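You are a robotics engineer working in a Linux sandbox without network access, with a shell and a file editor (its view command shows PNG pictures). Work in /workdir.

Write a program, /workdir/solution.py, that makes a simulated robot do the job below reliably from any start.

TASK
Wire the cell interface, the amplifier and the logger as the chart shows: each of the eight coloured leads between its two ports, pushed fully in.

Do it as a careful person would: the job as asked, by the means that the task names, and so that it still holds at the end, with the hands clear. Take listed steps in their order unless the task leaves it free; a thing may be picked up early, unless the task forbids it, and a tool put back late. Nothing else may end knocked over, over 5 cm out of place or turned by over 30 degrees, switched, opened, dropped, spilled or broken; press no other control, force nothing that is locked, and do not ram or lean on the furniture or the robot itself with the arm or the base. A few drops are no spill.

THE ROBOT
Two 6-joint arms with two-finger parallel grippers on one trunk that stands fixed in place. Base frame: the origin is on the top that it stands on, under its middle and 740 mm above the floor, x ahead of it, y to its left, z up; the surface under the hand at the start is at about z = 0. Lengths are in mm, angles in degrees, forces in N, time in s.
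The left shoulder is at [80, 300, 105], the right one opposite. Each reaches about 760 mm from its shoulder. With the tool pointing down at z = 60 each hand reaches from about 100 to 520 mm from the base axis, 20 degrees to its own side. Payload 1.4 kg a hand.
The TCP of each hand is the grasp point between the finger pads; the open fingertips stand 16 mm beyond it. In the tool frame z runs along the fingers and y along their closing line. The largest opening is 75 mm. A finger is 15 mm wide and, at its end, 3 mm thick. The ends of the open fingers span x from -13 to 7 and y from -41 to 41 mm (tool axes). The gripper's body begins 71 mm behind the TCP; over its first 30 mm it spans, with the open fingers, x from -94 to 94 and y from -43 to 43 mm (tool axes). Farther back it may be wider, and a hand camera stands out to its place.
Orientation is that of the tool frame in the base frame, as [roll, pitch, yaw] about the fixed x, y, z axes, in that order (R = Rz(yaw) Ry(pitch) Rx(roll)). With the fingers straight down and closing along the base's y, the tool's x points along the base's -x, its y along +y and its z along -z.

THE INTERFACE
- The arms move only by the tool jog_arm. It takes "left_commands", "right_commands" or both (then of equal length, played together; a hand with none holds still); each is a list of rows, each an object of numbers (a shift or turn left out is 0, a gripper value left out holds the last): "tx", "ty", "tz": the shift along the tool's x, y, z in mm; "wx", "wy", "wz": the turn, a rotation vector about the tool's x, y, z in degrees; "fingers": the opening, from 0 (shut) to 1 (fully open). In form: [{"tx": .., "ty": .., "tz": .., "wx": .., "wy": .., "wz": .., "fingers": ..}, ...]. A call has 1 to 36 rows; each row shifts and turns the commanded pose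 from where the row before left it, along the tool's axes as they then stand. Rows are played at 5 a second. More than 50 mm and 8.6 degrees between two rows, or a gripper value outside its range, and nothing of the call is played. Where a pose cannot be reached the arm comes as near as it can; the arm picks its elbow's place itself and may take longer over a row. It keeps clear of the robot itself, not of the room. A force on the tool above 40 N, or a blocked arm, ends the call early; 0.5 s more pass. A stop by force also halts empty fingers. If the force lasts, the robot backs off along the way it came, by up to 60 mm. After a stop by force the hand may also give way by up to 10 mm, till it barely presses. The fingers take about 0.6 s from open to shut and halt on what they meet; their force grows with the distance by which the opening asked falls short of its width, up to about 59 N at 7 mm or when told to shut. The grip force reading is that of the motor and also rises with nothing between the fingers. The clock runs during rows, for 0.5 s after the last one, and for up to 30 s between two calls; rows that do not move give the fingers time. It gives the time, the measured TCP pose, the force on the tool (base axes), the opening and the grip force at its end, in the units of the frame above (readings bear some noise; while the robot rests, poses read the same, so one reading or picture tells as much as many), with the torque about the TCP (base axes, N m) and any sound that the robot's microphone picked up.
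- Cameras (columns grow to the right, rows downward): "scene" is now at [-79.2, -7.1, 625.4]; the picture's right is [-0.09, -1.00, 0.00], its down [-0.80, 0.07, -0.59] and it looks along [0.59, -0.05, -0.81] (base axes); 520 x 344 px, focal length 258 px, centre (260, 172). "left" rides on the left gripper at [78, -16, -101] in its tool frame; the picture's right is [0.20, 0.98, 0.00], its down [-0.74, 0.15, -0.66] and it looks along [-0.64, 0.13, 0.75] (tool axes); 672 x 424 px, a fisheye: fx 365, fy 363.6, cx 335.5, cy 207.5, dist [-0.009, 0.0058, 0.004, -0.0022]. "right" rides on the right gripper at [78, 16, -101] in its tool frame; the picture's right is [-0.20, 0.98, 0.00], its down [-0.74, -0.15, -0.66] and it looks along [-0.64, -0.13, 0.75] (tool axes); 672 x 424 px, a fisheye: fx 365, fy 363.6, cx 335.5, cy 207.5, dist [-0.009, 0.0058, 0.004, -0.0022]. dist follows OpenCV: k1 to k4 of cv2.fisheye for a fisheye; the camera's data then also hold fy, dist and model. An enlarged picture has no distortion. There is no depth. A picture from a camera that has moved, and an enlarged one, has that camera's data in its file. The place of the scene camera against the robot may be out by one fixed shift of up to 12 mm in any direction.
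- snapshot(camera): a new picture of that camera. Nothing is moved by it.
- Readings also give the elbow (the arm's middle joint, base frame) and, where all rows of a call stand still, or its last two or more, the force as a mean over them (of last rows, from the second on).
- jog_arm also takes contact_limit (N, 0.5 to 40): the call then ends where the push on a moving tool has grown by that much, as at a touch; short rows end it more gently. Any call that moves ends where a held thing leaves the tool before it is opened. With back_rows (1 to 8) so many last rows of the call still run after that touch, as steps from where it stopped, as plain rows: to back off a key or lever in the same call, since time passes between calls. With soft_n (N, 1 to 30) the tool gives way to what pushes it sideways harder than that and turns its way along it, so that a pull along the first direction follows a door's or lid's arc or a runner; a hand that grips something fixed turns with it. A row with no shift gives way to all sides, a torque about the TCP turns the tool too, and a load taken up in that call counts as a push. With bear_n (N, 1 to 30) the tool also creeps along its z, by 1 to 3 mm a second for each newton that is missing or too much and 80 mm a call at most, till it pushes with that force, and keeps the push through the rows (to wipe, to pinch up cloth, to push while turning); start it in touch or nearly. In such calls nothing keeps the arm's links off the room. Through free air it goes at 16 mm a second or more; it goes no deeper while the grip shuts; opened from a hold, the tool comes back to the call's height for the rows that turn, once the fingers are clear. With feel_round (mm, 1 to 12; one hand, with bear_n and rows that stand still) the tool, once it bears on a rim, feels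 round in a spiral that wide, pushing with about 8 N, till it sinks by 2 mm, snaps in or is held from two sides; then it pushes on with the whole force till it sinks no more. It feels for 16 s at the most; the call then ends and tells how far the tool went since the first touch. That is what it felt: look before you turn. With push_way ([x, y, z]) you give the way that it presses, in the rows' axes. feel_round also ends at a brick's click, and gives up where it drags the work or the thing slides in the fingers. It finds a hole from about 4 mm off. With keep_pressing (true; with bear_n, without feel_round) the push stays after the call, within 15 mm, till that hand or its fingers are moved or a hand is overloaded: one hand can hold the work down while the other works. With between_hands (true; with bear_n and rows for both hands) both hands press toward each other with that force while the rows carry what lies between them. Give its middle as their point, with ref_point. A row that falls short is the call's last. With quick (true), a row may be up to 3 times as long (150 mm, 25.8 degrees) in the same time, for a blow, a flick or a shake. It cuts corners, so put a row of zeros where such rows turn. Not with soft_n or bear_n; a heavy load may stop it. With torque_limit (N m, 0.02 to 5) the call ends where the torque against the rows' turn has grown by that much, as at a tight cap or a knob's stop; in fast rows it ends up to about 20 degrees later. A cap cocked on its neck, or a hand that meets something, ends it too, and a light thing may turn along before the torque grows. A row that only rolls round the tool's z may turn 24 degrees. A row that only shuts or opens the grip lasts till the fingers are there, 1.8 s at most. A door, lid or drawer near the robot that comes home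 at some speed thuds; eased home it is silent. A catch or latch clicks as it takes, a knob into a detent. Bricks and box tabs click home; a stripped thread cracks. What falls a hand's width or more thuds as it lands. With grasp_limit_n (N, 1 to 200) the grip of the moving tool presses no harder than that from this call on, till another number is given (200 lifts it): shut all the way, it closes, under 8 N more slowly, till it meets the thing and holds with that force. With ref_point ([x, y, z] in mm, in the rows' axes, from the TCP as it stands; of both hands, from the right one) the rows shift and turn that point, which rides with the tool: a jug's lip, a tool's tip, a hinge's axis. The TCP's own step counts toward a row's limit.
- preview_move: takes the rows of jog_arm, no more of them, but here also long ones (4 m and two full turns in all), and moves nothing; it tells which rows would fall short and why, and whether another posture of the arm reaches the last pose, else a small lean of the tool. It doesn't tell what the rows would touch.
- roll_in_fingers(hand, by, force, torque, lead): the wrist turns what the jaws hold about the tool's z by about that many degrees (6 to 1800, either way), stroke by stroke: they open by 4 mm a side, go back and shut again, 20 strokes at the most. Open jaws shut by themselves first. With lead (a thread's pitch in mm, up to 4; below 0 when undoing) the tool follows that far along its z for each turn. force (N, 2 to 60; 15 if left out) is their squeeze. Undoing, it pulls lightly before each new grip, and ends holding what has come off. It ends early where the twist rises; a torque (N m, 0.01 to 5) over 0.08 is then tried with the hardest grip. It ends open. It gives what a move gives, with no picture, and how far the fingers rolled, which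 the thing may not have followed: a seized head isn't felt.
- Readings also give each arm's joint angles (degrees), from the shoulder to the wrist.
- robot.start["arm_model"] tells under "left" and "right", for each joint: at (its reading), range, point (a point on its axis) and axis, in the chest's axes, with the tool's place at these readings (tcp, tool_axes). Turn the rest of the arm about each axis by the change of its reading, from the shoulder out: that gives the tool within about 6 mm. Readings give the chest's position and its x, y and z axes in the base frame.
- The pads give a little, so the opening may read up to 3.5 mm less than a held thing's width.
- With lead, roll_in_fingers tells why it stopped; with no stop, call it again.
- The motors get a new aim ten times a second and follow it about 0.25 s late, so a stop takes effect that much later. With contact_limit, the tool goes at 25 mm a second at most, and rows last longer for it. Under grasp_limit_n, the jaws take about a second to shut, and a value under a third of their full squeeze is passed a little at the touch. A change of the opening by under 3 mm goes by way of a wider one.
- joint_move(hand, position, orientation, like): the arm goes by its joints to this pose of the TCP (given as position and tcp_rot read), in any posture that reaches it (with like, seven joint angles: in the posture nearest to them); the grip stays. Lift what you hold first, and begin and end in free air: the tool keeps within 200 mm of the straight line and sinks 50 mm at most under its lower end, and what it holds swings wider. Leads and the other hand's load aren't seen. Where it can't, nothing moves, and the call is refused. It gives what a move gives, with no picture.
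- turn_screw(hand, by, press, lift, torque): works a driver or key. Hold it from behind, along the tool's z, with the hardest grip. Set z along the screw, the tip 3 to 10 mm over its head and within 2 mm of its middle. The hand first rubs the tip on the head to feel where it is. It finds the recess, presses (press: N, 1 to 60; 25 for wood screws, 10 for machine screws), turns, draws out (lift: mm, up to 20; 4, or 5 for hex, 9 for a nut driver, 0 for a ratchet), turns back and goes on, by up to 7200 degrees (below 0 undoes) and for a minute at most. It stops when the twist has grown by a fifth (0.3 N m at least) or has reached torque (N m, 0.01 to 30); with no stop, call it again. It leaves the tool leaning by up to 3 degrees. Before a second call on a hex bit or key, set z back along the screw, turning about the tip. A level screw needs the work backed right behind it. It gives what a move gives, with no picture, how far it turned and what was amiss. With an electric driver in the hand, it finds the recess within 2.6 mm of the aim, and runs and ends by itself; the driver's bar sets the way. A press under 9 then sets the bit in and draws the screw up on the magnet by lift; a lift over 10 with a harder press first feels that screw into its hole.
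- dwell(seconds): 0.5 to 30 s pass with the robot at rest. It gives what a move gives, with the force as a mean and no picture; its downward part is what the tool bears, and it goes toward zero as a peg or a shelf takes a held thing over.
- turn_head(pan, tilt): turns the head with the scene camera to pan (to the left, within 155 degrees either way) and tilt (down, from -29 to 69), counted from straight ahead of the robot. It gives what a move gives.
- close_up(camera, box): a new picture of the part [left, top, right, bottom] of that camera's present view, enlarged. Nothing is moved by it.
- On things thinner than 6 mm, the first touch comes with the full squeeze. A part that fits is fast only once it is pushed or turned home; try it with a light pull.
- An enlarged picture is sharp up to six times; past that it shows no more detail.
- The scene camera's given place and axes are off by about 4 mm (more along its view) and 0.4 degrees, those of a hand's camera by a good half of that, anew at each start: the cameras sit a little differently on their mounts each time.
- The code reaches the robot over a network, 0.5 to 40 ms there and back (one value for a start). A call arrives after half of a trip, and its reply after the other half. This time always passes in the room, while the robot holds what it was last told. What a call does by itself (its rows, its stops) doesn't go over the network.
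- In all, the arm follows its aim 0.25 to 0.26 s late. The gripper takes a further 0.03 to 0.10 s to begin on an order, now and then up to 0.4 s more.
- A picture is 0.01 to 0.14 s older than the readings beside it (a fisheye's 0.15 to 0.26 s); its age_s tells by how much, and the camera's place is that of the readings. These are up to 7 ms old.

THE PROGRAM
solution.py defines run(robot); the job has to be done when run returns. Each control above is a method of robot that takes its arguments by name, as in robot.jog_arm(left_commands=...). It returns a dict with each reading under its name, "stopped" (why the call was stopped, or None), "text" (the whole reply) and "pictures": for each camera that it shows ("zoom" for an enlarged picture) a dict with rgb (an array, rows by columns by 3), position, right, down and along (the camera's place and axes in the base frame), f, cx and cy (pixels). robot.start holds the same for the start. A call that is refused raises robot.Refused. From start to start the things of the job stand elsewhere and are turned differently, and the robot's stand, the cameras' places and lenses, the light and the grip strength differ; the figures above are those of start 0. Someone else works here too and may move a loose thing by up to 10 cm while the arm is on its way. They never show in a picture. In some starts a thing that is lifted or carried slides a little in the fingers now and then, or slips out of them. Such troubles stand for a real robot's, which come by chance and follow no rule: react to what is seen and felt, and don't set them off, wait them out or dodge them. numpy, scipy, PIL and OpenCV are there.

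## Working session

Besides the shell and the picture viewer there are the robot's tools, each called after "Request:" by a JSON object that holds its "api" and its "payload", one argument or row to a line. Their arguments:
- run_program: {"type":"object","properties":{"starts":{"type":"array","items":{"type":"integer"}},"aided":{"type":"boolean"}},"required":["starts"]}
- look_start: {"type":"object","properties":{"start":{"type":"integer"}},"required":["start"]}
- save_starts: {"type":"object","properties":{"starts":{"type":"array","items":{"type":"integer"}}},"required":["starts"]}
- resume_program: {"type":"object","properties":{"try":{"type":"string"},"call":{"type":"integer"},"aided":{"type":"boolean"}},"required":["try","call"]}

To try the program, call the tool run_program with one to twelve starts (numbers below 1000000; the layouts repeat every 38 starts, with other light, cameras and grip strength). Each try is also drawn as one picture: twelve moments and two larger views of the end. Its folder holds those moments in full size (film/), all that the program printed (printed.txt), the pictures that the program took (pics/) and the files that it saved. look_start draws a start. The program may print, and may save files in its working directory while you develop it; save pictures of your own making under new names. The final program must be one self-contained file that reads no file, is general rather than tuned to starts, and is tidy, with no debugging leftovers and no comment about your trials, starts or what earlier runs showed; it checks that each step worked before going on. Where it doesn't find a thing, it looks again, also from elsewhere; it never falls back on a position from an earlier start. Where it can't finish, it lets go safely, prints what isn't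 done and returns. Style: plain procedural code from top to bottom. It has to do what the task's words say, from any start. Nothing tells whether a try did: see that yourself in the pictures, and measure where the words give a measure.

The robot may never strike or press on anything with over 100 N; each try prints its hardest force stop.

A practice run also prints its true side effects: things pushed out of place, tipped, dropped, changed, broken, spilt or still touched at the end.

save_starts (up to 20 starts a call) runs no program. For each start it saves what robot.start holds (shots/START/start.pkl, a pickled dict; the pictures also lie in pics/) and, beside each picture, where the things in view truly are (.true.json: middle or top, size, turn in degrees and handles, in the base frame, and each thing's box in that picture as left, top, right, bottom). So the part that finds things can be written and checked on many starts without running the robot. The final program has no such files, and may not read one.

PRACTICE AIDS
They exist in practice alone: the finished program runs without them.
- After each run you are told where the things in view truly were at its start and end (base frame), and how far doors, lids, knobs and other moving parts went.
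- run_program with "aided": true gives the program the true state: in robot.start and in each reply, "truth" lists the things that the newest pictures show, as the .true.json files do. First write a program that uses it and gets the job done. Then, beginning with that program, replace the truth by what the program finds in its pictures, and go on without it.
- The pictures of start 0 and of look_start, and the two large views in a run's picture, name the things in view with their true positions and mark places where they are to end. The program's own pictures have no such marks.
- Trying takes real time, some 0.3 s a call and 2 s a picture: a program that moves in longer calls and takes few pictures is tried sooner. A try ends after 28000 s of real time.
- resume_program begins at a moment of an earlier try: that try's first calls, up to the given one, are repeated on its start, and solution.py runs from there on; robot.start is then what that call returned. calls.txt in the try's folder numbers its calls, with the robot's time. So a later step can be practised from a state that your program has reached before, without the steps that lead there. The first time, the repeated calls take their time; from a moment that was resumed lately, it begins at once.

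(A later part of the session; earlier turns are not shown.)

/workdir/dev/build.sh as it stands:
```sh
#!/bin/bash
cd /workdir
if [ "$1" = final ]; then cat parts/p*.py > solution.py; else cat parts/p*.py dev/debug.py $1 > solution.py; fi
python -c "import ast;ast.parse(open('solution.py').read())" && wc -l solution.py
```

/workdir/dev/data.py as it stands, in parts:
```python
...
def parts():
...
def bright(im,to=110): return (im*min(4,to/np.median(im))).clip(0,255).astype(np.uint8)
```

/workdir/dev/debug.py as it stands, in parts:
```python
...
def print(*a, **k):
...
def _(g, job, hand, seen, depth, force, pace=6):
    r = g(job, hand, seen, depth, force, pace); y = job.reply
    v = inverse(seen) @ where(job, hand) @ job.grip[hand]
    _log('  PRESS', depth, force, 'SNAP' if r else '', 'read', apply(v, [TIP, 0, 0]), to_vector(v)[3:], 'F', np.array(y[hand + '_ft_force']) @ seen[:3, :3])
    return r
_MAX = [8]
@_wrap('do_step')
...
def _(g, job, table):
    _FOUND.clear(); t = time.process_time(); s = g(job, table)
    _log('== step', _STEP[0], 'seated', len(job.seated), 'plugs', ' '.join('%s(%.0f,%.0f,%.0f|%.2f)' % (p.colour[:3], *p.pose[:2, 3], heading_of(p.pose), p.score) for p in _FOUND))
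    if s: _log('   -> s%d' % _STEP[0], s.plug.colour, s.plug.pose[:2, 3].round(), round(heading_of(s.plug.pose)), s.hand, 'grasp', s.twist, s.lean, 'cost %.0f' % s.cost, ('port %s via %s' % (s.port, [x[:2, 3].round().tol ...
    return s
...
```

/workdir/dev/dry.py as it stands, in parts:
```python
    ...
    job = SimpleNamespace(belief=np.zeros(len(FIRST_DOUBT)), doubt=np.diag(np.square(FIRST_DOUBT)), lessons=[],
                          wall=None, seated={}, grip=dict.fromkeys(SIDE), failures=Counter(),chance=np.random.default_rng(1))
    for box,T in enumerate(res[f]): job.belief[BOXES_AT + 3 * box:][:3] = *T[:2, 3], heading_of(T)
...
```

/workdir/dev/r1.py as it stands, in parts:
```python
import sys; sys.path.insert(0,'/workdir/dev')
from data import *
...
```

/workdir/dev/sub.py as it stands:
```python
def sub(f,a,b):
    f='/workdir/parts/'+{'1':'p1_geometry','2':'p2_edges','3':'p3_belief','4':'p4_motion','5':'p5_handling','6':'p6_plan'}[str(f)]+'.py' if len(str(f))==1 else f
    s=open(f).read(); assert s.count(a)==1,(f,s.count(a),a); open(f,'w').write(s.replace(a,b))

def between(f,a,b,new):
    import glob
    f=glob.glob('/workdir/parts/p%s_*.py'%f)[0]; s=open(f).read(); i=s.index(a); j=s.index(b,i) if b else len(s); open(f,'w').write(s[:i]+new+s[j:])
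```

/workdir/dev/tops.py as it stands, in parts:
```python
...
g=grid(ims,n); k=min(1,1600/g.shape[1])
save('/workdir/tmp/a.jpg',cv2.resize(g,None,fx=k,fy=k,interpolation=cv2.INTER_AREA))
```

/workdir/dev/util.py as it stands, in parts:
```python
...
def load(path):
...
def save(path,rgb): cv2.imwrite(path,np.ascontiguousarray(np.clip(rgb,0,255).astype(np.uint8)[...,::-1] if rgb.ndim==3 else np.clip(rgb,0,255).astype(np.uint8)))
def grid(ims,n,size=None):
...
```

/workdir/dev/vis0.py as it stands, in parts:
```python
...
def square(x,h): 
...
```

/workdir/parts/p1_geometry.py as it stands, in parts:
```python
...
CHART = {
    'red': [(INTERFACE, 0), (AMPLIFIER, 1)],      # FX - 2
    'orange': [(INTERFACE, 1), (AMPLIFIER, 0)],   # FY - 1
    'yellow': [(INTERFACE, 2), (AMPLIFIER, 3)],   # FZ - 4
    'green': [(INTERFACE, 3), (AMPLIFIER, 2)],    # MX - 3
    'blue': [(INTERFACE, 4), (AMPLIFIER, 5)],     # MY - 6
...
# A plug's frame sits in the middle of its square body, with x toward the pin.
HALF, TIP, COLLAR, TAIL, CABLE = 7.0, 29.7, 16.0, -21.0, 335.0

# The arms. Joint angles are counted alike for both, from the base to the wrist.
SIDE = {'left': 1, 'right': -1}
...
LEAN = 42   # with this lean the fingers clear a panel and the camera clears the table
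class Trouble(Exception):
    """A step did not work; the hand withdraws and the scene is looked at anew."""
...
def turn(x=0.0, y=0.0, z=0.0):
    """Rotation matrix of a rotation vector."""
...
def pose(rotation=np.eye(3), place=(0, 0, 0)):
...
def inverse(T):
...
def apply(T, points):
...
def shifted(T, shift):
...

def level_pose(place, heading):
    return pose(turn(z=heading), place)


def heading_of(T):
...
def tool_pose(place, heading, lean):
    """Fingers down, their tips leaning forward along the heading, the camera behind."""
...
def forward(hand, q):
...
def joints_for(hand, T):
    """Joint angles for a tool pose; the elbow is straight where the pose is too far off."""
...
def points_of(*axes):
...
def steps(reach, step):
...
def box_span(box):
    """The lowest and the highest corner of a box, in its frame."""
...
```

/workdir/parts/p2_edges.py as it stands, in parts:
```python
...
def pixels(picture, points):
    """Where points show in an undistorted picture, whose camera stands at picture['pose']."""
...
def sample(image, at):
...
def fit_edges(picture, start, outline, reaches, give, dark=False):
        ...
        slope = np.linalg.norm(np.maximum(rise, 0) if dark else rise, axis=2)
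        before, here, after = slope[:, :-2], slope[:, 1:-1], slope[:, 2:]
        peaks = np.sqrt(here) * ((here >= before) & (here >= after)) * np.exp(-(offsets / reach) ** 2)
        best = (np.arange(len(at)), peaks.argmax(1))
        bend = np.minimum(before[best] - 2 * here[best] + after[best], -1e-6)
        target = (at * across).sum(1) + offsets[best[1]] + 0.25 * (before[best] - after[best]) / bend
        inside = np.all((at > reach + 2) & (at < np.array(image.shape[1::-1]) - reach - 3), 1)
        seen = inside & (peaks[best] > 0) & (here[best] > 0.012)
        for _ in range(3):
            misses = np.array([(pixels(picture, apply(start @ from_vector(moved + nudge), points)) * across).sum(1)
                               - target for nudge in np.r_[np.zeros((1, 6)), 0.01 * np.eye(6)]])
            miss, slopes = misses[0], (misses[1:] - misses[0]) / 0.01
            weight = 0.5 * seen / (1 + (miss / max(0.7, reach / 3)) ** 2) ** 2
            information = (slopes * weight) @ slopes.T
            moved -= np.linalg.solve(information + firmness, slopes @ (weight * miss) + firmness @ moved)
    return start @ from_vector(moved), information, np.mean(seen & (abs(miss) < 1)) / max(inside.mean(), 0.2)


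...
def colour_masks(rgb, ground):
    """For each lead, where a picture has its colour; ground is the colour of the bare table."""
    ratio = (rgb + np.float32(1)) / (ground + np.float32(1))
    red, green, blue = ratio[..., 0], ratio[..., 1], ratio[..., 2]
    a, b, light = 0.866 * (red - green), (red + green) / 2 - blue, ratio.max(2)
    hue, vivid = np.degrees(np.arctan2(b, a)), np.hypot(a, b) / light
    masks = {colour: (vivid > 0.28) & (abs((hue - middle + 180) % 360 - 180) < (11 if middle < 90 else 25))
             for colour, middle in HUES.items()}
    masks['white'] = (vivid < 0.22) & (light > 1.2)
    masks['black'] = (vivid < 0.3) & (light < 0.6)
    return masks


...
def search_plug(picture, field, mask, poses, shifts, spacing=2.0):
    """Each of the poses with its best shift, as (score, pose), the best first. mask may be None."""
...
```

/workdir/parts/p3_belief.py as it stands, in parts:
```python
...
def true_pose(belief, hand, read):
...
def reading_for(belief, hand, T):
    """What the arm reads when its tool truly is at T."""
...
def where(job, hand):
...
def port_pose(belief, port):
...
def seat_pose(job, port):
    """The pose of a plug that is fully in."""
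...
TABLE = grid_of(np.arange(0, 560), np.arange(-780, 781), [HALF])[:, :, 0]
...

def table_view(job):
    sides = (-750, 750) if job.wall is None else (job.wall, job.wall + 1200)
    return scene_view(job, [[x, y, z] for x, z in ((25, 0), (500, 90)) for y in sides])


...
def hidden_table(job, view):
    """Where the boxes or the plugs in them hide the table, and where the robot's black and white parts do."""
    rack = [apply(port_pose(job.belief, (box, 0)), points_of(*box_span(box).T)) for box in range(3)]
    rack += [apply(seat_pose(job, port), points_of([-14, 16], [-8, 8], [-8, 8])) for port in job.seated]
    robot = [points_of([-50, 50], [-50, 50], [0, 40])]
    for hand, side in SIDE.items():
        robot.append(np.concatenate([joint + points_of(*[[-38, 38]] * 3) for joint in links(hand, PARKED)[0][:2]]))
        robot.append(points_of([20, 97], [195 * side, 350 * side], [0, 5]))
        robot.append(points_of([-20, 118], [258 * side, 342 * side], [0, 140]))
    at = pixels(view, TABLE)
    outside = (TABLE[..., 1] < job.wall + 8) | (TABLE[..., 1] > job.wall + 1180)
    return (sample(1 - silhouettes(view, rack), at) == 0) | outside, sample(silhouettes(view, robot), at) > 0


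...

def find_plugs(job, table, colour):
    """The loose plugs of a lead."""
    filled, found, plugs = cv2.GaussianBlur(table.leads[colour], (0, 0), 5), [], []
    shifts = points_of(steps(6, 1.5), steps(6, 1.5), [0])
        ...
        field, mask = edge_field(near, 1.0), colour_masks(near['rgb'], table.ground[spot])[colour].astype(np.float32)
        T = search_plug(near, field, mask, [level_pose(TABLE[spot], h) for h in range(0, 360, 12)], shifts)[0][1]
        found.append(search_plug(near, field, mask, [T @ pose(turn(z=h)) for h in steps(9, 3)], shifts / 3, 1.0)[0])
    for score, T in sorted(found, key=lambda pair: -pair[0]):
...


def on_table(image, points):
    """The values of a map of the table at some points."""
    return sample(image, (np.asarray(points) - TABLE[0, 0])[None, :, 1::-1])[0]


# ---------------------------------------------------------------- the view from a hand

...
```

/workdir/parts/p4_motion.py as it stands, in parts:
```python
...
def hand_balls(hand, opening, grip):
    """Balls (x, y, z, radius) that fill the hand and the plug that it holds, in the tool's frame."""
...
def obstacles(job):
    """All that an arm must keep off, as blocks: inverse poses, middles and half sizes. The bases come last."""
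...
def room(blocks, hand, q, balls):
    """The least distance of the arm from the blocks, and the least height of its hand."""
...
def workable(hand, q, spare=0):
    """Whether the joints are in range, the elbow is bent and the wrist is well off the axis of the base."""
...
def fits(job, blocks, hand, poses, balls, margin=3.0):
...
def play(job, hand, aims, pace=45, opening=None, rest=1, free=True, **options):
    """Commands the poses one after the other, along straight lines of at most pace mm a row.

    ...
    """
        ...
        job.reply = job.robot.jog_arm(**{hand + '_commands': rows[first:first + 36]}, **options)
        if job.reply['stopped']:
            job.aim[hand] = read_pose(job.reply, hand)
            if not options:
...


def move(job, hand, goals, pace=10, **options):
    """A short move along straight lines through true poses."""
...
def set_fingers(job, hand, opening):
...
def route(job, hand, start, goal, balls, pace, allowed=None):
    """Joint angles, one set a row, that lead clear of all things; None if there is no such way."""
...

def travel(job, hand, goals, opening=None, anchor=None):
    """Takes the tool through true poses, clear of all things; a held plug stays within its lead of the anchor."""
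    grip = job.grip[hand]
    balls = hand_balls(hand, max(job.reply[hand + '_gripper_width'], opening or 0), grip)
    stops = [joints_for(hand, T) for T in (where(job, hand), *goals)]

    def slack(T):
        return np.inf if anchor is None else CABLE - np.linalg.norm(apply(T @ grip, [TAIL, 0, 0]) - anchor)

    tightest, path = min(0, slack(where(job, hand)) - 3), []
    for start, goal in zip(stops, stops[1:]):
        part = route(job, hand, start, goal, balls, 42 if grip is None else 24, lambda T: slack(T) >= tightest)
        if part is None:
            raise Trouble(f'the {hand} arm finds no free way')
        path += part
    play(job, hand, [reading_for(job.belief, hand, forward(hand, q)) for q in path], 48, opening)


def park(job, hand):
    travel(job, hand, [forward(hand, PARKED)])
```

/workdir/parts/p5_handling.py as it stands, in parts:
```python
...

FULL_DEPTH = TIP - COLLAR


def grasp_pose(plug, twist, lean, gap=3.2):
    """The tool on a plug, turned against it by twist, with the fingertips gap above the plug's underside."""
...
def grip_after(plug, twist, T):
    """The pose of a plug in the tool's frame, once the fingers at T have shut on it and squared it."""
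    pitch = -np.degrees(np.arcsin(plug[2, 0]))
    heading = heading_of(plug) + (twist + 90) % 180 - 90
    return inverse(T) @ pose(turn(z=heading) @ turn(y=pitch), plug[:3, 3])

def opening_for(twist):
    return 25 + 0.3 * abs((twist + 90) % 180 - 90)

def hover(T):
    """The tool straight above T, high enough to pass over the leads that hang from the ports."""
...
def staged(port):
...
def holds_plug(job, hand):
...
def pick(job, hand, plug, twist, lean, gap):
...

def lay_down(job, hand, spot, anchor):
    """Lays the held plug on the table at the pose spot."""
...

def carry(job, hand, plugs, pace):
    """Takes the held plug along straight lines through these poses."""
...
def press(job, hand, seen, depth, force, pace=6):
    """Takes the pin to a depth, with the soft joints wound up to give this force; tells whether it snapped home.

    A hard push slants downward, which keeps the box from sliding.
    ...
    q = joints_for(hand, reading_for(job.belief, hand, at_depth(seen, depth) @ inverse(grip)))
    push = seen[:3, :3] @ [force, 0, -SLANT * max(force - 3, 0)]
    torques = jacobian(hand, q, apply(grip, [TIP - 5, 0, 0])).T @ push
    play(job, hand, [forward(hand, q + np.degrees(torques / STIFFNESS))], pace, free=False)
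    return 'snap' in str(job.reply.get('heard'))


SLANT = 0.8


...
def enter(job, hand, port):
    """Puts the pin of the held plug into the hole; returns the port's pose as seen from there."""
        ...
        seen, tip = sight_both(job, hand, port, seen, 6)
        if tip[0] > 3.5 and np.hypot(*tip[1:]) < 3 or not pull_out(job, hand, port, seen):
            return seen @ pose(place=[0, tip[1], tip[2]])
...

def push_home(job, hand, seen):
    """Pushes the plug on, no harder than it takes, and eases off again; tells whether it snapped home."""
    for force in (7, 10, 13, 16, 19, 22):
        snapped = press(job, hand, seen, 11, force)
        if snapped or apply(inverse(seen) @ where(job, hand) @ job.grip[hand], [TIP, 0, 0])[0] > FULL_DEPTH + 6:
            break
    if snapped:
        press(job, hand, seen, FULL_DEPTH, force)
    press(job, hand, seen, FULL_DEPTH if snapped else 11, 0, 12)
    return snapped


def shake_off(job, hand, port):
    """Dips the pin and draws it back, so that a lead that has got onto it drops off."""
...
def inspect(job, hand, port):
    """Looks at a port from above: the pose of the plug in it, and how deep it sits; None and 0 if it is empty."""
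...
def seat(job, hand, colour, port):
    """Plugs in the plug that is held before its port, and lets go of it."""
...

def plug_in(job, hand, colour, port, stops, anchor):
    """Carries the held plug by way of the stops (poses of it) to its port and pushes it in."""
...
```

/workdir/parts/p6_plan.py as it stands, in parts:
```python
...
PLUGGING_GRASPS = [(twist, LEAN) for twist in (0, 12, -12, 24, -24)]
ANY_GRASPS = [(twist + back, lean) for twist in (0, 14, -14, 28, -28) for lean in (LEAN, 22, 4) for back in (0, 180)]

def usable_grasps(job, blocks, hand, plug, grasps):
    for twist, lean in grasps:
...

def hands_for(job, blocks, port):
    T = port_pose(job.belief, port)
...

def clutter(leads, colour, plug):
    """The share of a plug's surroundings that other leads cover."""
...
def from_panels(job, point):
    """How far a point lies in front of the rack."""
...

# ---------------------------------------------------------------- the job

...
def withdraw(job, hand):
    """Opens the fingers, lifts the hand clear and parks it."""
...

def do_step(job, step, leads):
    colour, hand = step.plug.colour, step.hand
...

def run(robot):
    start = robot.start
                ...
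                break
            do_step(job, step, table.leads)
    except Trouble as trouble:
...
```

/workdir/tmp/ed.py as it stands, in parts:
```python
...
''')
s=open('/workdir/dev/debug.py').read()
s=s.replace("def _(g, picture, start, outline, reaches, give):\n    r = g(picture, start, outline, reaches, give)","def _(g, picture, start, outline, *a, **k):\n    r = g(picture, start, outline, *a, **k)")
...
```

```bash
cd /workdir; cp -r parts parts_017; cat > tmp/edit.py <<'E'
import sys; sys.path.insert(0,'/workdir/dev')
from sub import *
sub(1,"""HALF, TIP, COLLAR, TAIL, CABLE = 7.0, 29.7, 16.0, -21.0, 335.0
""","""HALF, TIP, COLLAR, TAIL = 7.0, 29.7, 16.0, -21.0
FULL_DEPTH = TIP - COLLAR
BEND = np.array([-50.0, 0, 0])   # the stiff cable runs straight to about here
SPAN = 277.0                     # a lead's length between the bends at its two ends
""")
sub(1,"""def level_pose(""","""def wrapped(angle, half=180):
    return (angle + half) % (2 * half) - half


def level_pose(""")
sub(2,"abs((hue - middle + 180) % 360 - 180)","abs(wrapped(hue - middle))")
sub(3,"""    rack = [apply(port_pose(job.belief, (box, 0)), points_of(*box_span(box).T)) for box in range(3)]
""","""    rack = [apply(port_pose(job.belief, (box, 0)), points_of(*box_span(box).T)) for box in range(3)]
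    rack += [np.r_[left[[0, 1, 4, 5]], right[[2, 3, 6, 7]]] for left, right in zip(rack, rack[1:])]
""")
sub(3,"""        T = search_plug(near, field, mask, [level_pose(TABLE[spot], h) for h in range(0, 360, 12)], shifts)[0][1]
""","""        fitted = search_plug(near, field, mask, [level_pose(TABLE[spot], h) for h in range(0, 360, 12)], shifts)
        T = max(fitted, key=lambda pair: pair[0] + 0.3 * cable_behind(table.leads[colour], pair[1]))[1]
""")
sub(3,"""def find_plugs(""","""def cable_behind(lead, plug):
    \"\"\"How much of a cable runs on from the tail of a plug at this pose, from 0 to 1.\"\"\"
    fan = np.array([[turn(z=off)[:, 0] * -back for off in steps(45, 5)] for back in (14, 18, 22, 26)]) + [TAIL, 0, 0]
    return on_table(lead, apply(plug, fan.reshape(-1, 3))).reshape(4, -1).max(1).mean()


def find_plugs(""")
sub(3,"""def on_table(image, points):
    \"\"\"The values of a map of the table at some points.\"\"\"
    return sample(image, (np.asarray(points) - TABLE[0, 0])[None, :, 1::-1])[0]


""","")
sub(3,"""def cable_behind(""","""def on_table(image, points):
    \"\"\"The values of a map of the table at some points.\"\"\"
    return sample(image, (np.asarray(points) - TABLE[0, 0])[None, :, 1::-1])[0]


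def cable_behind(""")
sub(4,"""        if job.reply['stopped']:
""","""        job.snapped |= 'snap' in str(job.reply.get('heard'))
        if job.reply['stopped']:
""")
between(4,"def travel(","def park(",'''def travel(job, hand, goals, opening=None, anchor=None):
    """Takes the tool through true poses, clear of all things; a held plug stays within its lead of the anchor."""
    grip, poses = job.grip[hand], [where(job, hand), *goals]
    balls = hand_balls(hand, max(job.reply[hand + '_gripper_width'], opening or 0), grip)
    stops = [joints_for(hand, T) for T in poses]

    def stretch(T):
        return 0 if anchor is None else np.linalg.norm(apply(T @ grip, BEND) - anchor)

    most, path = max(SPAN, *map(stretch, poses)) + 10, []
    for start, goal in zip(stops, stops[1:]):
        part = route(job, hand, start, goal, balls, 42 if grip is None else 26, lambda T: stretch(T) <= most)
        if part is None:
            raise Trouble(f'the {hand} arm finds no free way')
        path += part
    play(job, hand, [reading_for(job.belief, hand, forward(hand, q)) for q in path], 48, opening)


''')
sub(5,"""FULL_DEPTH = TIP - COLLAR


""","")
sub(5,"(twist + 90) % 180 - 90\n    return inv","wrapped(twist, 90)\n    return inv")
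sub(5,"abs((twist + 90) % 180 - 90)","abs(wrapped(twist, 90))")
between(5,"def lay_down(","def carry(",'''def arc_over(pivot, start, end, radius):
    """Points from above start to above end, at a radius from the pivot."""
    points = np.linspace(start, end, int(np.linalg.norm((end - start)[:2]) / 80) + 2)
    heights = pivot[2] + np.sqrt(np.maximum(radius ** 2 - np.square(points - pivot)[:, :2].sum(1), 0))
    return np.c_[points[:, :2], np.maximum(heights, 90)]


def holding_pose(job, blocks, hand, point, heading):
    """A pose in which the hand holds the bend of its lead at a point, turned toward a heading; None if there is none."""
    grip, outward = job.grip[hand], np.degrees(np.arctan2(point[1] - 300 * SIDE[hand], point[0] - 60))
    for farther, share, lean in points_of([0, 40, 80], [1, 0.5, 0], [LEAN, 55, 68, 81, 100]):
        T = tool_pose((0, 0, 0), outward + share * np.clip(heading - outward, -45, 45), lean)
        T = shifted(T, point + farther * turn(z=outward)[:, 0] - apply(T @ grip, BEND))
        if workable(hand, joints_for(hand, T), 7) and fits(job, blocks, hand, [T], hand_balls(hand, 14, grip), 20):
            return T
    return None


def bring(job, hand, goal, pivot, landing=None):
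    """Carries the held plug to above the pose goal, so high that its lead does not sweep the table.

    pivot: the lead's other end. With a landing, that end is lifted out from among the other leads too, and is
    laid down on top of them at that pose.
    """
    grip, blocks = job.grip[hand], obstacles(job)
    ends = where(job, hand), hover(goal @ inverse(grip))
    here, there = (apply(T @ grip, BEND) for T in ends)
    if landing is None:
        points = arc_over(pivot, here, there, SPAN - 30)
    else:
        touch = apply(landing, [TIP, 0, -HALF])
        flight = arc_over(pivot, pivot, touch, 0) + [0, 0, SPAN + 50]
        points = np.r_[arc_over(pivot, here, pivot, SPAN - 10), flight, arc_over(touch, touch, there, SPAN + 73)]
    headings = np.linspace(*(heading_of(T @ pose(turn(z=90))) - 90 for T in ends), len(points))
    poses = [holding_pose(job, blocks, hand, point, heading) for point, heading in zip(points, headings)]
    travel(job, hand, [T for T in poses if T is not None] + [ends[1]], anchor=pivot if landing is None else None)
    if not holds_plug(job, hand):
        raise Trouble('the plug slipped out')


def lay_down(job, hand, spot):
    """Lowers the held plug onto the table at the pose spot."""
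    T = shifted(spot, [0, 0, 2.5]) @ inverse(job.grip[hand])
    move(job, hand, [shifted(T, [0, 0, 16])], 14, rest=0, free=False)
    move(job, hand, [T], 5, free=False, contact_limit=18)
    set_fingers(job, hand, 28)
    job.grip[hand] = None


''')
sub(5,"""with the soft joints wound up to give this force; tells whether it snapped home.
""","""with the soft joints wound up to give this force.
""")
sub(5,"""-SLANT * max""","""-0.8 * max""")
sub(5,"""    return 'snap' in str(job.reply.get('heard'))


SLANT = 0.8
""","")
between(5,"def push_home(","def shake_off(",'''def push_home(job, hand, seen):
    """Pushes the plug on, no harder than it takes, and eases off again; tells whether it snapped home."""
    for force in (7, 10, 13, 16, 19, 22):
        press(job, hand, seen, 11, force)
        if job.snapped or apply(inverse(seen) @ where(job, hand) @ job.grip[hand], [TIP, 0, 0])[0] > FULL_DEPTH + 6:
            break
    if job.snapped:
        press(job, hand, seen, FULL_DEPTH, force)
    press(job, hand, seen, FULL_DEPTH if job.snapped else 11, 0, 12)
    return job.snapped


''')
sub(5,"""    for _ in range(3):
        seen = enter(job, hand, port)
""","""    for _ in range(3):
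        job.snapped = False
        seen = enter(job, hand, port)
""")
sub(5,"if tip[0] > 3.5 and np.hypot(*tip[1:]) < 3 or not","if job.snapped or tip[0] > 3.5 and np.hypot(*tip[1:]) < 3 or not")
between(5,"def plug_in(",None,'''def plug_in(job, hand, colour, port):
    carry(job, hand, [staged(port_pose(job.belief, port))], 12)
    seat(job, hand, colour, port)
    inspect(job, hand, port)
''')
between(6,"def clutter(","# ---------------------------------------------------------------- the job",'''def from_panels(job, points):
    """How far points lie in front of the rack."""
    beyond = [abs(apply(inverse(port_pose(job.belief, (box, 0))), points) - box_span(box).mean(0))
              - np.diff(box_span(box), axis=0) / 2 for box in range(3)]
    return np.linalg.norm(np.maximum(beyond, 0)[..., :2], axis=-1).min(0)


def unfinished(job):
    return [colour for colour, ports in CHART.items() if any(port not in job.seated for port in ports)]


def anchor_of(job, colour):
    """The bend of a lead behind its plug that is already in; None if neither is."""
    return next((apply(seat_pose(job, port), BEND) for port in CHART[colour] if port in job.seated), None)


def other_leads(table, colour):
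    return sum(mask for other, mask in table.leads.items() if other != colour)


def best_grasp(job, blocks, others, hand, plug, grasps):
    """The cost, twist and lean of the grasp that least meets other leads; None if the hand has no room."""
    flanks = points_of(steps(12, 2), [-19, -16, -13, -10, -7, 0, 7, 10, 13, 16, 19], [0])
    costs = [(700 * on_table(others, apply(plug @ pose(turn(z=twist)), flanks)).mean() + 2 * abs(wrapped(twist, 90))
              + 0.3 * (LEAN - lean) + 0.1 * abs(twist), twist, lean) for twist, lean in grasps]
    return next((grasp for grasp in sorted(costs) if can_grasp(job, blocks, hand, plug, *grasp[1:])), None)


def places_round(pivot):
    """The poses in which the far plug of a lead lies at ease, when the lead comes from the pivot."""
    return [level_pose([*pivot[:2], HALF], side * heading) @ pose(place=[distance, 0, 0])
            for side, heading, distance in points_of([1, -1], np.arange(60, 141, 8), [250, 280, 310])]


def best_place(job, blocks, others, places, takers, allowed):
    """The cost and the pose of the freest allowed place at which one of the takers can take a plug for plugging."""
    middles = np.array([place[:3, 3] for place in places])
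    costs = (1200 * on_table(cv2.GaussianBlur(others, (0, 0), 22), middles) + job.chance.uniform(0, 5, len(places))
             + 2 * np.maximum(0, 110 - from_panels(job, middles)) + 1.5 * np.maximum(0, 190 - middles[:, 0])
             + 2 * np.maximum(0, abs(middles[:, 1] - job.wall - 600) - 440))
    for index in costs.argsort():
        doubts = [places[index] @ pose(turn(z=off), [ahead, 0.8 * off, 0]) for off, ahead in ((-30, 0), (30, 0), (0, 30))]
        if allowed(places[index]) and any(all(any(can_grasp(job, blocks, taker, T, *grasp) for grasp in PLUGGING_GRASPS)
                                              for T in doubts) for taker in takers):
            return costs[index], places[index]
    return np.inf, None


def can_lay(job, blocks, hand, grip, spot):
    T = spot @ inverse(grip)
    return fits(job, blocks, hand, [T, hover(T)], hand_balls(hand, 28, None), 10)


def can_land(job, hand, landing):
    """Whether a hand can let the far end of a lead down at this pose."""
    x, y = landing[:2, 3]
    return (150 < np.hypot(x - 60, y - 300 * SIDE[hand]) < 580 and x > 140 and abs(y - job.wall - 600) < 500
            and from_panels(job, [landing[:3, 3]])[0] > 60)


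def plugging_steps(job, blocks, others, plug, hands):
    """The ways to take a plug straight to one of its ports. hands: those that reach each empty port."""
    ports = [port for port in CHART[plug.colour] if port in hands]
    for port in ports:
        for hand in hands[port]:
            grasp, cost, landing = best_grasp(job, blocks, others, hand, plug.pose, PLUGGING_GRASPS), 0, None
            if grasp and len(ports) == 2:
                cost, landing = best_place(job, blocks, others, places_round(apply(seat_pose(job, port), BEND)),
                                           hands[ports[1 - ports.index(port)]], lambda T: can_land(job, hand, T))
            if grasp:
                yield SimpleNamespace(cost=grasp[0] + cost, grasp=grasp[1:], hand=hand, port=port, landing=landing,
                                      goal=staged(port_pose(job.belief, port)))


def moving_steps(job, blocks, others, plug, takers):
    """The ways to take a plug up only to lay it somewhere better."""
    anchor, far_end = anchor_of(job, plug.colour), pose(turn(z=180), [-SPAN - 50, 0, 0])
    places = places_round(anchor) if anchor is not None else [
        level_pose([x, y, HALF], heading) for x, y, heading in points_of([190, 230, 270], steps(400, 50), [90, -90])]
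    for hand in SIDE:
        grasp = best_grasp(job, blocks, others, hand, plug.pose, ANY_GRASPS)
        if grasp:
            grip = grip_after(plug.pose, grasp[1], grasp_pose(plug.pose, *grasp[1:]))
            cost, spot = best_place(job, blocks, others, places, takers, lambda T: (
                anchor is not None or can_land(job, hand, T @ far_end)) and can_lay(job, blocks, hand, grip, T))
            if spot is not None:
                yield SimpleNamespace(cost=200 + grasp[0] + cost, grasp=grasp[1:], hand=hand, port=None, goal=spot,
                                      landing=spot @ far_end if anchor is None else None)


def far_end_of(job, table, plug, plugs):
    """Where the other end of a plug's lead is."""
    ends = [apply(other.pose, BEND) for other in plugs if other is not plug] + [anchor_of(job, plug.colour)]
    if ends[0] is not None:
        return ends[0]
    seen = TABLE[cv2.erode(table.leads[plug.colour], np.ones((2, 2))) > 0]
    distances = np.linalg.norm(seen - plug.pose[:3, 3], axis=1)
    return seen[np.argmax(distances * (distances < SPAN + 50))]


def choose_step(job, table):
    """A begun lead comes first, then those nearest to the rack, where the finished ones will hang."""
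    blocks, turns, best = obstacles(job), {}, SimpleNamespace(cost=np.inf)
    hands = {port: hands_for(job, blocks, port) for ports in CHART.values() for port in ports if port not in job.seated}
    for colour in unfinished(job):
        ahead = np.average(TABLE[..., 0], weights=table.leads[colour] + 1e-9)
        turns[colour] = (2000 - 3 * ahead if anchor_of(job, colour) is None else 0) + 150 * job.failures[colour]
    for colour in sorted(turns, key=turns.get):
        plugs = find_plugs(job, table, colour) if turns[colour] < best.cost else []
        others, takers = other_leads(table, colour), {hand for port in CHART[colour] for hand in hands.get(port, ())}
        for ways, least, choices in ((plugging_steps, 0, hands), (moving_steps, 200, takers)):
            for plug in plugs:
                for step in ways(job, blocks, others, plug, choices) if turns[colour] + least < best.cost else ():
                    step.cost += turns[colour] + job.chance.uniform(0, 1 + 60 * job.failures[colour])
                    if step.cost < best.cost:
                        best = SimpleNamespace(**vars(step), plug=plug, others=others, takers=takers,
                                               pivot=far_end_of(job, table, plug, plugs))
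    return best if best.cost < np.inf else None


''')
between(6,"def usable_grasps(","def hands_for(",'''def can_grasp(job, blocks, hand, plug, twist, lean):
    T = grasp_pose(plug, twist, lean)
    return fits(job, blocks, hand, [T, hover(T)], hand_balls(hand, opening_for(twist), None), 4.0)


''')
between(6,"def do_step(","def run(",'''def put_back(job, step, pivot):
    """Lays the held plug at a free place, or else on the table right below."""
    hand, blocks = step.hand, obstacles(job)
    spot = best_place(job, blocks, step.others, places_round(pivot), step.takers,
                      lambda T: can_lay(job, blocks, hand, job.grip[hand], T))[1]
    if spot is not None:
        with suppress(Trouble):
            bring(job, hand, spot, pivot)
            return lay_down(job, hand, spot)
    held = where(job, hand) @ job.grip[hand]
    for back, share in points_of([0, 30, 60, 100, 150], [1, 0.5, 0]):
        spot = level_pose([held[0, 3] - back, held[1, 3], HALF], share * heading_of(held))
        if can_lay(job, blocks, hand, job.grip[hand], spot) and from_panels(job, [spot[:3, 3]])[0] > 70:
            with suppress(Trouble):
                travel(job, hand, [hover(spot @ inverse(job.grip[hand]))])
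            return lay_down(job, hand, spot)


def do_step(job, step):
    colour, hand, pivot = step.plug.colour, step.hand, step.pivot
    try:
        pick(job, hand, step.plug, *step.grasp, job.chance.uniform(2, 5.5) if job.failures[colour] else 3.2)
        bring(job, hand, step.goal, pivot, step.landing)
        pivot = pivot if step.landing is None else apply(step.landing, BEND)
        if step.port is None:
            lay_down(job, hand, step.goal)
            job.failures[colour] += 0.3
        else:
            plug_in(job, hand, colour, step.port)
            job.failures[colour] = 0
    except Trouble as trouble:
        print(f'{colour} lead: {trouble}')
        job.failures[colour] += 1
        if job.grip[hand] is not None and holds_plug(job, hand):
            put_back(job, step, pivot)
    withdraw(job, hand)


''')
sub(6,"do_step(job, step, table.leads)","do_step(job, step)")
sub(6,"wall=None, seated={},","wall=None, seated={}, snapped=False,")
f='/workdir/dev/debug.py'
sub(f,"r = g(job, hand, seen, depth, force, pace); y = job.reply","g(job, hand, seen, depth, force, pace); y = job.reply; r = 'snap' in str(y.get('heard'))")
sub(f,"""'grasp', s.twist, s.lean, 'cost %.0f' % s.cost, ('port %s via %s' % (s.port, [x[:2, 3].round().tolist() for x in s.stops])) if s.port else 'MOVE to %s %.0f' % (s.spot[:2, 3], heading_of(s.spot)),""","""'grasp', *s.grasp, 'cost %.0f' % s.cost, 'port %s' % (s.port,) if s.port else 'MOVE to %s %.0f' % (s.goal[:2, 3], heading_of(s.goal)), 'land %.0f %.0f %.0f' % (*s.landing[:2, 3], heading_of(s.landing)) if s.landing is not None else '',""")
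sub(f,"_MAX = [8]","_MAX = [99]")
E
python tmp/edit.py && dev/build.sh; cat dev/dry.py
```

```text
1484 solution.py
from util import *
import time
exec(''.join(open(f).read() for f in sorted(glob.glob('/workdir/parts/p*.py'))))
res=pickle.load(open('/workdir/data/boxes.pkl','rb'))
for f in sorted(glob.glob('/workdir/runs/011_*/survey.pkl')):
    d=pickle.load(open(f,'rb')); view=d['m']; view['camera']='scene'; view['pose']=given_pose(view)
    job = SimpleNamespace(belief=np.zeros(len(FIRST_DOUBT)), doubt=np.diag(np.square(FIRST_DOUBT)), lessons=[],
                          wall=None, seated={}, grip=dict.fromkeys(SIDE), failures=Counter(),chance=np.random.default_rng(1))
    for box,T in enumerate(res[f]): job.belief[BOXES_AT + 3 * box:][:3] = *T[:2, 3], heading_of(T)
    for box,T in enumerate(res[f]):
        seen, information, _ = fit_edges(view, T, disc_outline(range(PORTS[box])), (4, 3, 2, 2), (15, 15, 15, 1, 1, 5))
        learn(job, view, (box, 0), seen, information)
    view['pose']=camera_pose(job,job.belief,view)
    job.wall=find_wall(view)
    t=time.time(); plugs,leads=find_plugs(job,view); t1=time.time()
    s=choose_step(job,plugs,leads); t2=time.time()
    blocks=obstacles(job)
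    print(f.split('/')[-2],job.wall,len(plugs),[round(float(p.score),2) for p in plugs if p.colour in('white','black')],'%.1f %.1f'%(t1-t,t2-t1),job.belief[36:42],''.join(''.join(h[0] for h in hands_for(job,blocks,(b,k)))+' ' for b in range(3) for k in range(PORTS[b])))
    print('   ->', s.plug.colour, s.plug.pose[:2, 3].round(), round(heading_of(s.plug.pose)), s.hand, 'grasp', s.twist, s.lean, 'cost %.0f' % s.cost, ('port %s via %s' % (s.port, [x[:2, 3].round() for x in s.stops])) if s.port else 'MOVE to %s %.0f' % (s.spot[:2, 3], heading_of(s.spot)))
    T=hover(grasp_pose(s.plug.pose,s.twist,s.lean)); t=time.time()
    p=route(job,s.hand,PARKED,joints_for(s.hand,T),hand_balls(s.hand,25,None),42)
    print('    route',p and len(p),'%.2f'%(time.time()-t), ' graspable:',' '.join(p.colour[:2]+':'+''.join((h[0].upper() if next(usable_grasps(job,blocks,h,p.pose,PLUGGING_GRASPS),None) else h[0] if next(usable_grasps(job,blocks,h,p.pose,ANY_GRASPS),None) else '') for h in SIDE) for p in plugs))
```

```bash
cd /workdir; cat > tmp/edit.py <<'E'
import sys; sys.path.insert(0,'/workdir/dev')
from sub import *
sub(5,"np.linspace(*(heading_of(T @ pose(turn(z=90))) - 90 for T in ends), len(points))","np.linspace(*(np.degrees(np.arctan2(-T[0, 1], T[1, 1])) for T in ends), len(points))")
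E
python tmp/edit.py; cat > dev/dry.py <<'E'
# usage: dry.py run:step ...   plans a step on a saved view and draws it
import sys; sys.path.insert(0,'/workdir/dev')
from data import *
import time
g=parts(); globals().update(g)
def load_view(run,step):
    v=pickle.load(open('%s/view%02d.pkl'%(run,step),'rb')); job=SimpleNamespace(**v['job']); view=v['view']
    view['rgb']=cv2.imread('%s/view%02d.jpg'%(run,step))[...,::-1].copy()
    g['table_view']=lambda job:view
    return job,view
if __name__=='__main__':
  ims=[]
  for a in sys.argv[1:]:
    run,step=a.split(':'); job,view=load_view('runs/'+run,int(step))
    t=time.process_time(); table=g['survey'](job); t1=time.process_time(); s=choose_step(job,table); t2=time.process_time()
    im=bright(sample(view['rgb'],pixels(view,TABLE))).copy()
    px=lambda p:(int(p[1]+780),int(p[0]))
    if s:
        print(a,s.plug.colour,s.plug.pose[:2,3].round(),round(heading_of(s.plug.pose)),s.hand,s.grasp,'cost %.0f'%s.cost,s.port,s.landing is not None and (s.landing[:2,3].round(),round(heading_of(s.landing))),'cpu %.1f %.1f'%(t1-t,t2-t1))
        T=grasp_pose(s.plug.pose,*s.grasp); job.grip[s.hand]=grip_after(s.plug.pose,s.grasp[0],T)
        g['where']=lambda job,hand:hover(T); job.reply={s.hand+'_gripper_width':13}
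        def fake(job,hand,aims,*a,**k):
            P=[apply(true_pose(job.belief,hand,A)@job.grip[hand],BEND) for A in aims]
            print('   rows',len(P),'cpu %.1f'%(time.process_time()-t2),'z',' '.join('%.0f'%p[2] for p in P[::5]))
            for p in P: cv2.circle(im,px(p),max(1,int(p[2]/70)),(0,255,255),1)
        g['play']=fake
        try: bring(job,s.hand,s.goal,s.pivot,s.landing)
        except Trouble as e: print('   ',e)
        for P,c in ((s.landing,(255,0,255)),(s.goal,(0,255,0))):
            if P is not None: cv2.arrowedLine(im,px(apply(P,[TAIL,0,0])),px(apply(P,[TIP,0,0])),c,3)
    else: print(a,'no step')
    im=im[::-1,::-1][40:,100:-200].copy(); cv2.putText(im,a,(5,25),0,0.9,(255,255,0),2); ims.append(im)
  G=grid(ims,2); k=min(1,1600/G.shape[1]); save('tmp/a.jpg',cv2.resize(G,None,fx=k,fy=k,interpolation=cv2.INTER_AREA))
E
python dev/dry.py 017_start0:2 017_start0:5 017_start0:8 017_start10:2 017_start12:2 017_start15:2 017_start36:2 017_start6:2
```

```text
017_start0:2 red [326.  24.] -93 left (0, 42) cost 1067 (1, 1) (array([ 232., -239.]), -116) cpu 0.3 1.2
   rows 86 cpu 0.3 z 81 173 241 269 336 417 415 418 417 421 418 419 350 337 309 264 184 71
017_start0:5 red [333. 394.] 57 left (12, 42) cost 63 (1, 1) False cpu 0.4 0.5
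   rows 35 cpu 0.1 z 92 199 271 286 265 197 107
017_start0:8 orange [ 275. -387.] -51 right (0, 42) cost 1230 (1, 0) (array([ 245., -277.]), -108) cpu 0.2 1.1
   rows 60 cpu 0.2 z 96 195 248 272 357 417 417 367 338 298 242 154
017_start10:2 orange [ 389. -608.] -81 right (0, 42) cost 1008 (0, 1) (array([ 248., -139.]), -100) cpu 0.3 1.6
   rows 63 cpu 0.2 z 90 193 250 272 357 417 415 417 346 328 283 216 114
017_start12:2 blue [ 334. -360.] -93 right (0, 42) cost 1035 (1, 5) (array([ 220., -272.]), -116) cpu 0.3 2.5
   rows 70 cpu 0.3 z 72 86 160 231 266 314 417 417 417 367 344 306 252 160
017_start15:2 red [334. 276.] 96 left (-12, 42) cost 980 (0, 0) (array([ 189., -115.]), -116) cpu 0.3 2.2
   rows 80 cpu 0.4 z 76 101 90 175 241 272 322 406 417 423 416 350 342 318 256 167
017_start36:2 red [358. 591.] 90 left (0, 42) cost 943 (1, 1) (array([214., 456.]), 116) cpu 0.3 1.4
   rows 64 cpu 0.3 z 90 192 247 270 335 417 417 415 350 331 290 216 126
017_start6:2 blue [ 397. -510.] -87 right (12, 42) cost 918 (1, 5) (array([ 174., -456.]), -124) cpu 0.3 1.7
   rows 70 cpu 0.2 z 90 192 248 269 335 417 417 415 413 350 337 308 251 156
```

View /workdir/tmp/a.jpg

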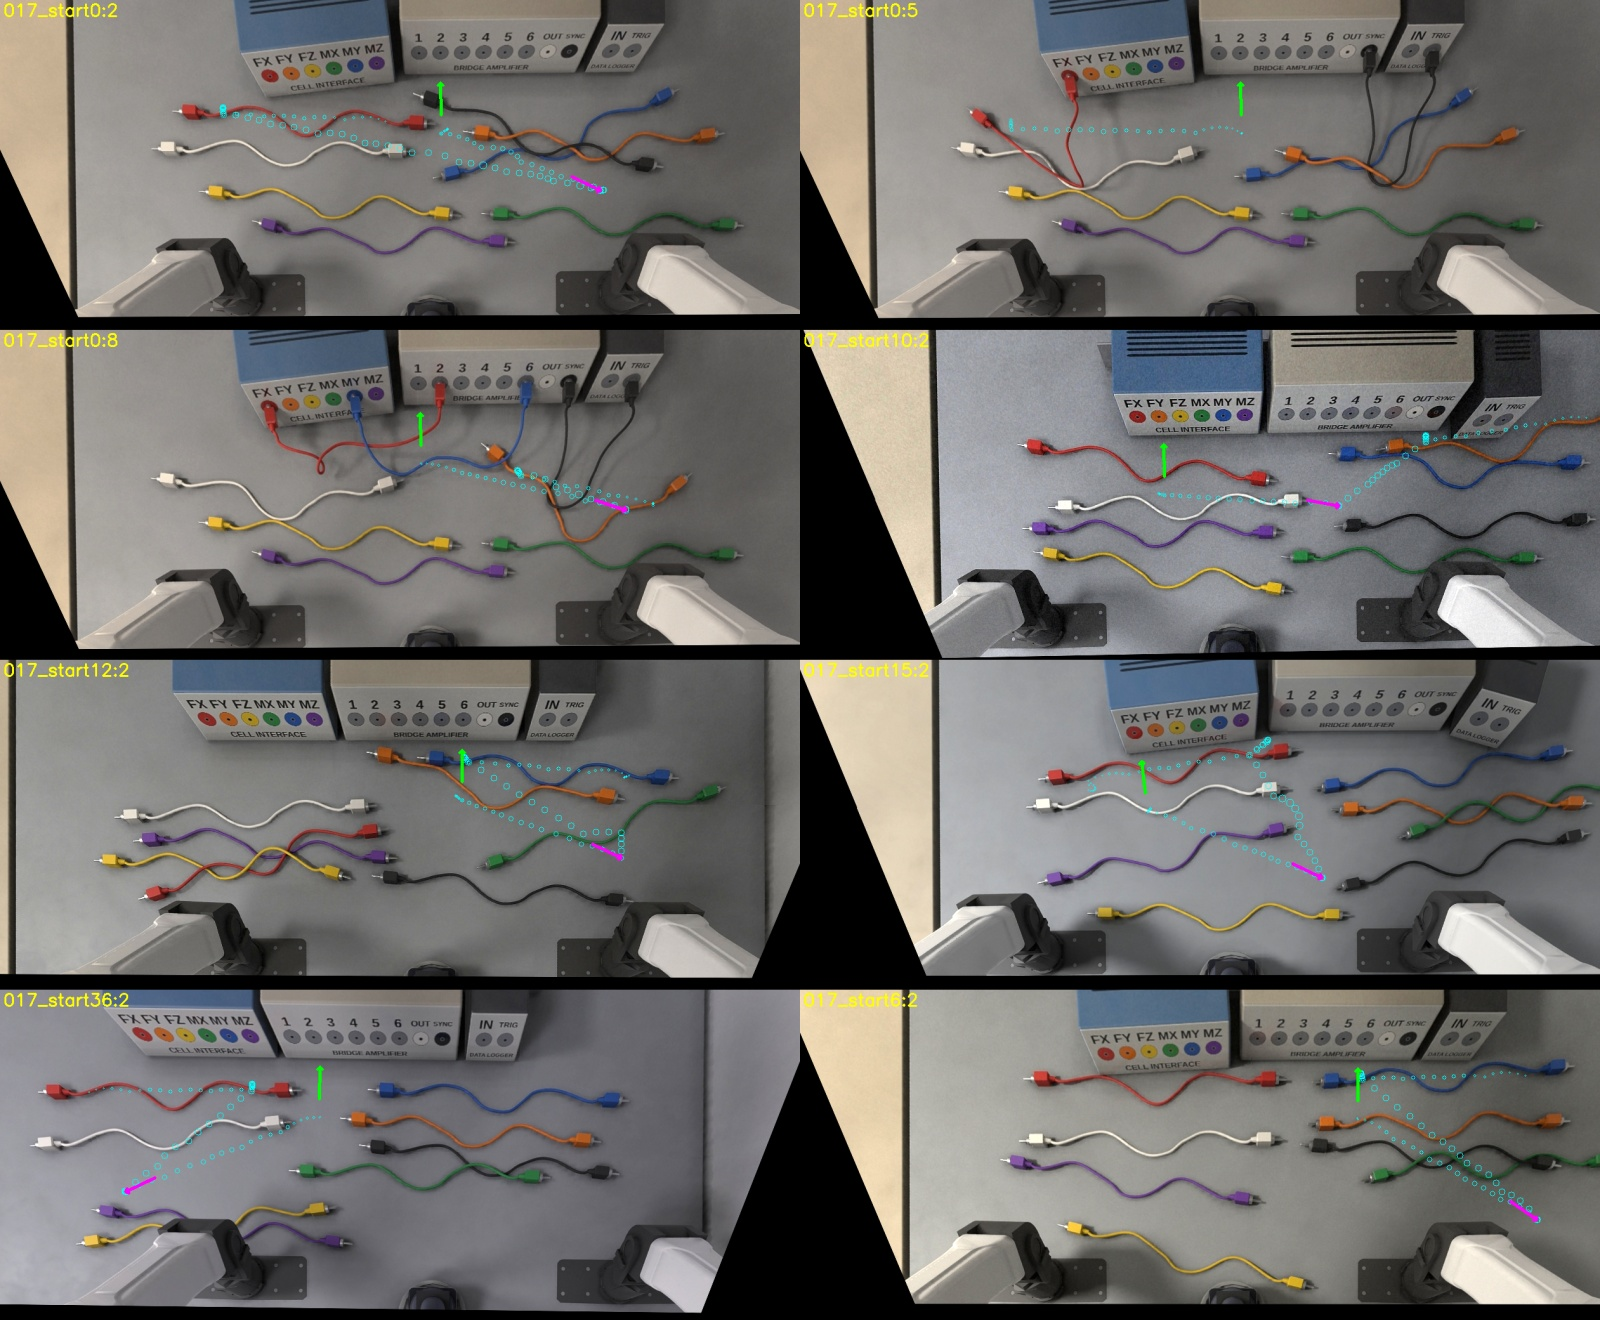

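```bash
cd /workdir; dev/build.sh
```

```text
1484 solution.py
```

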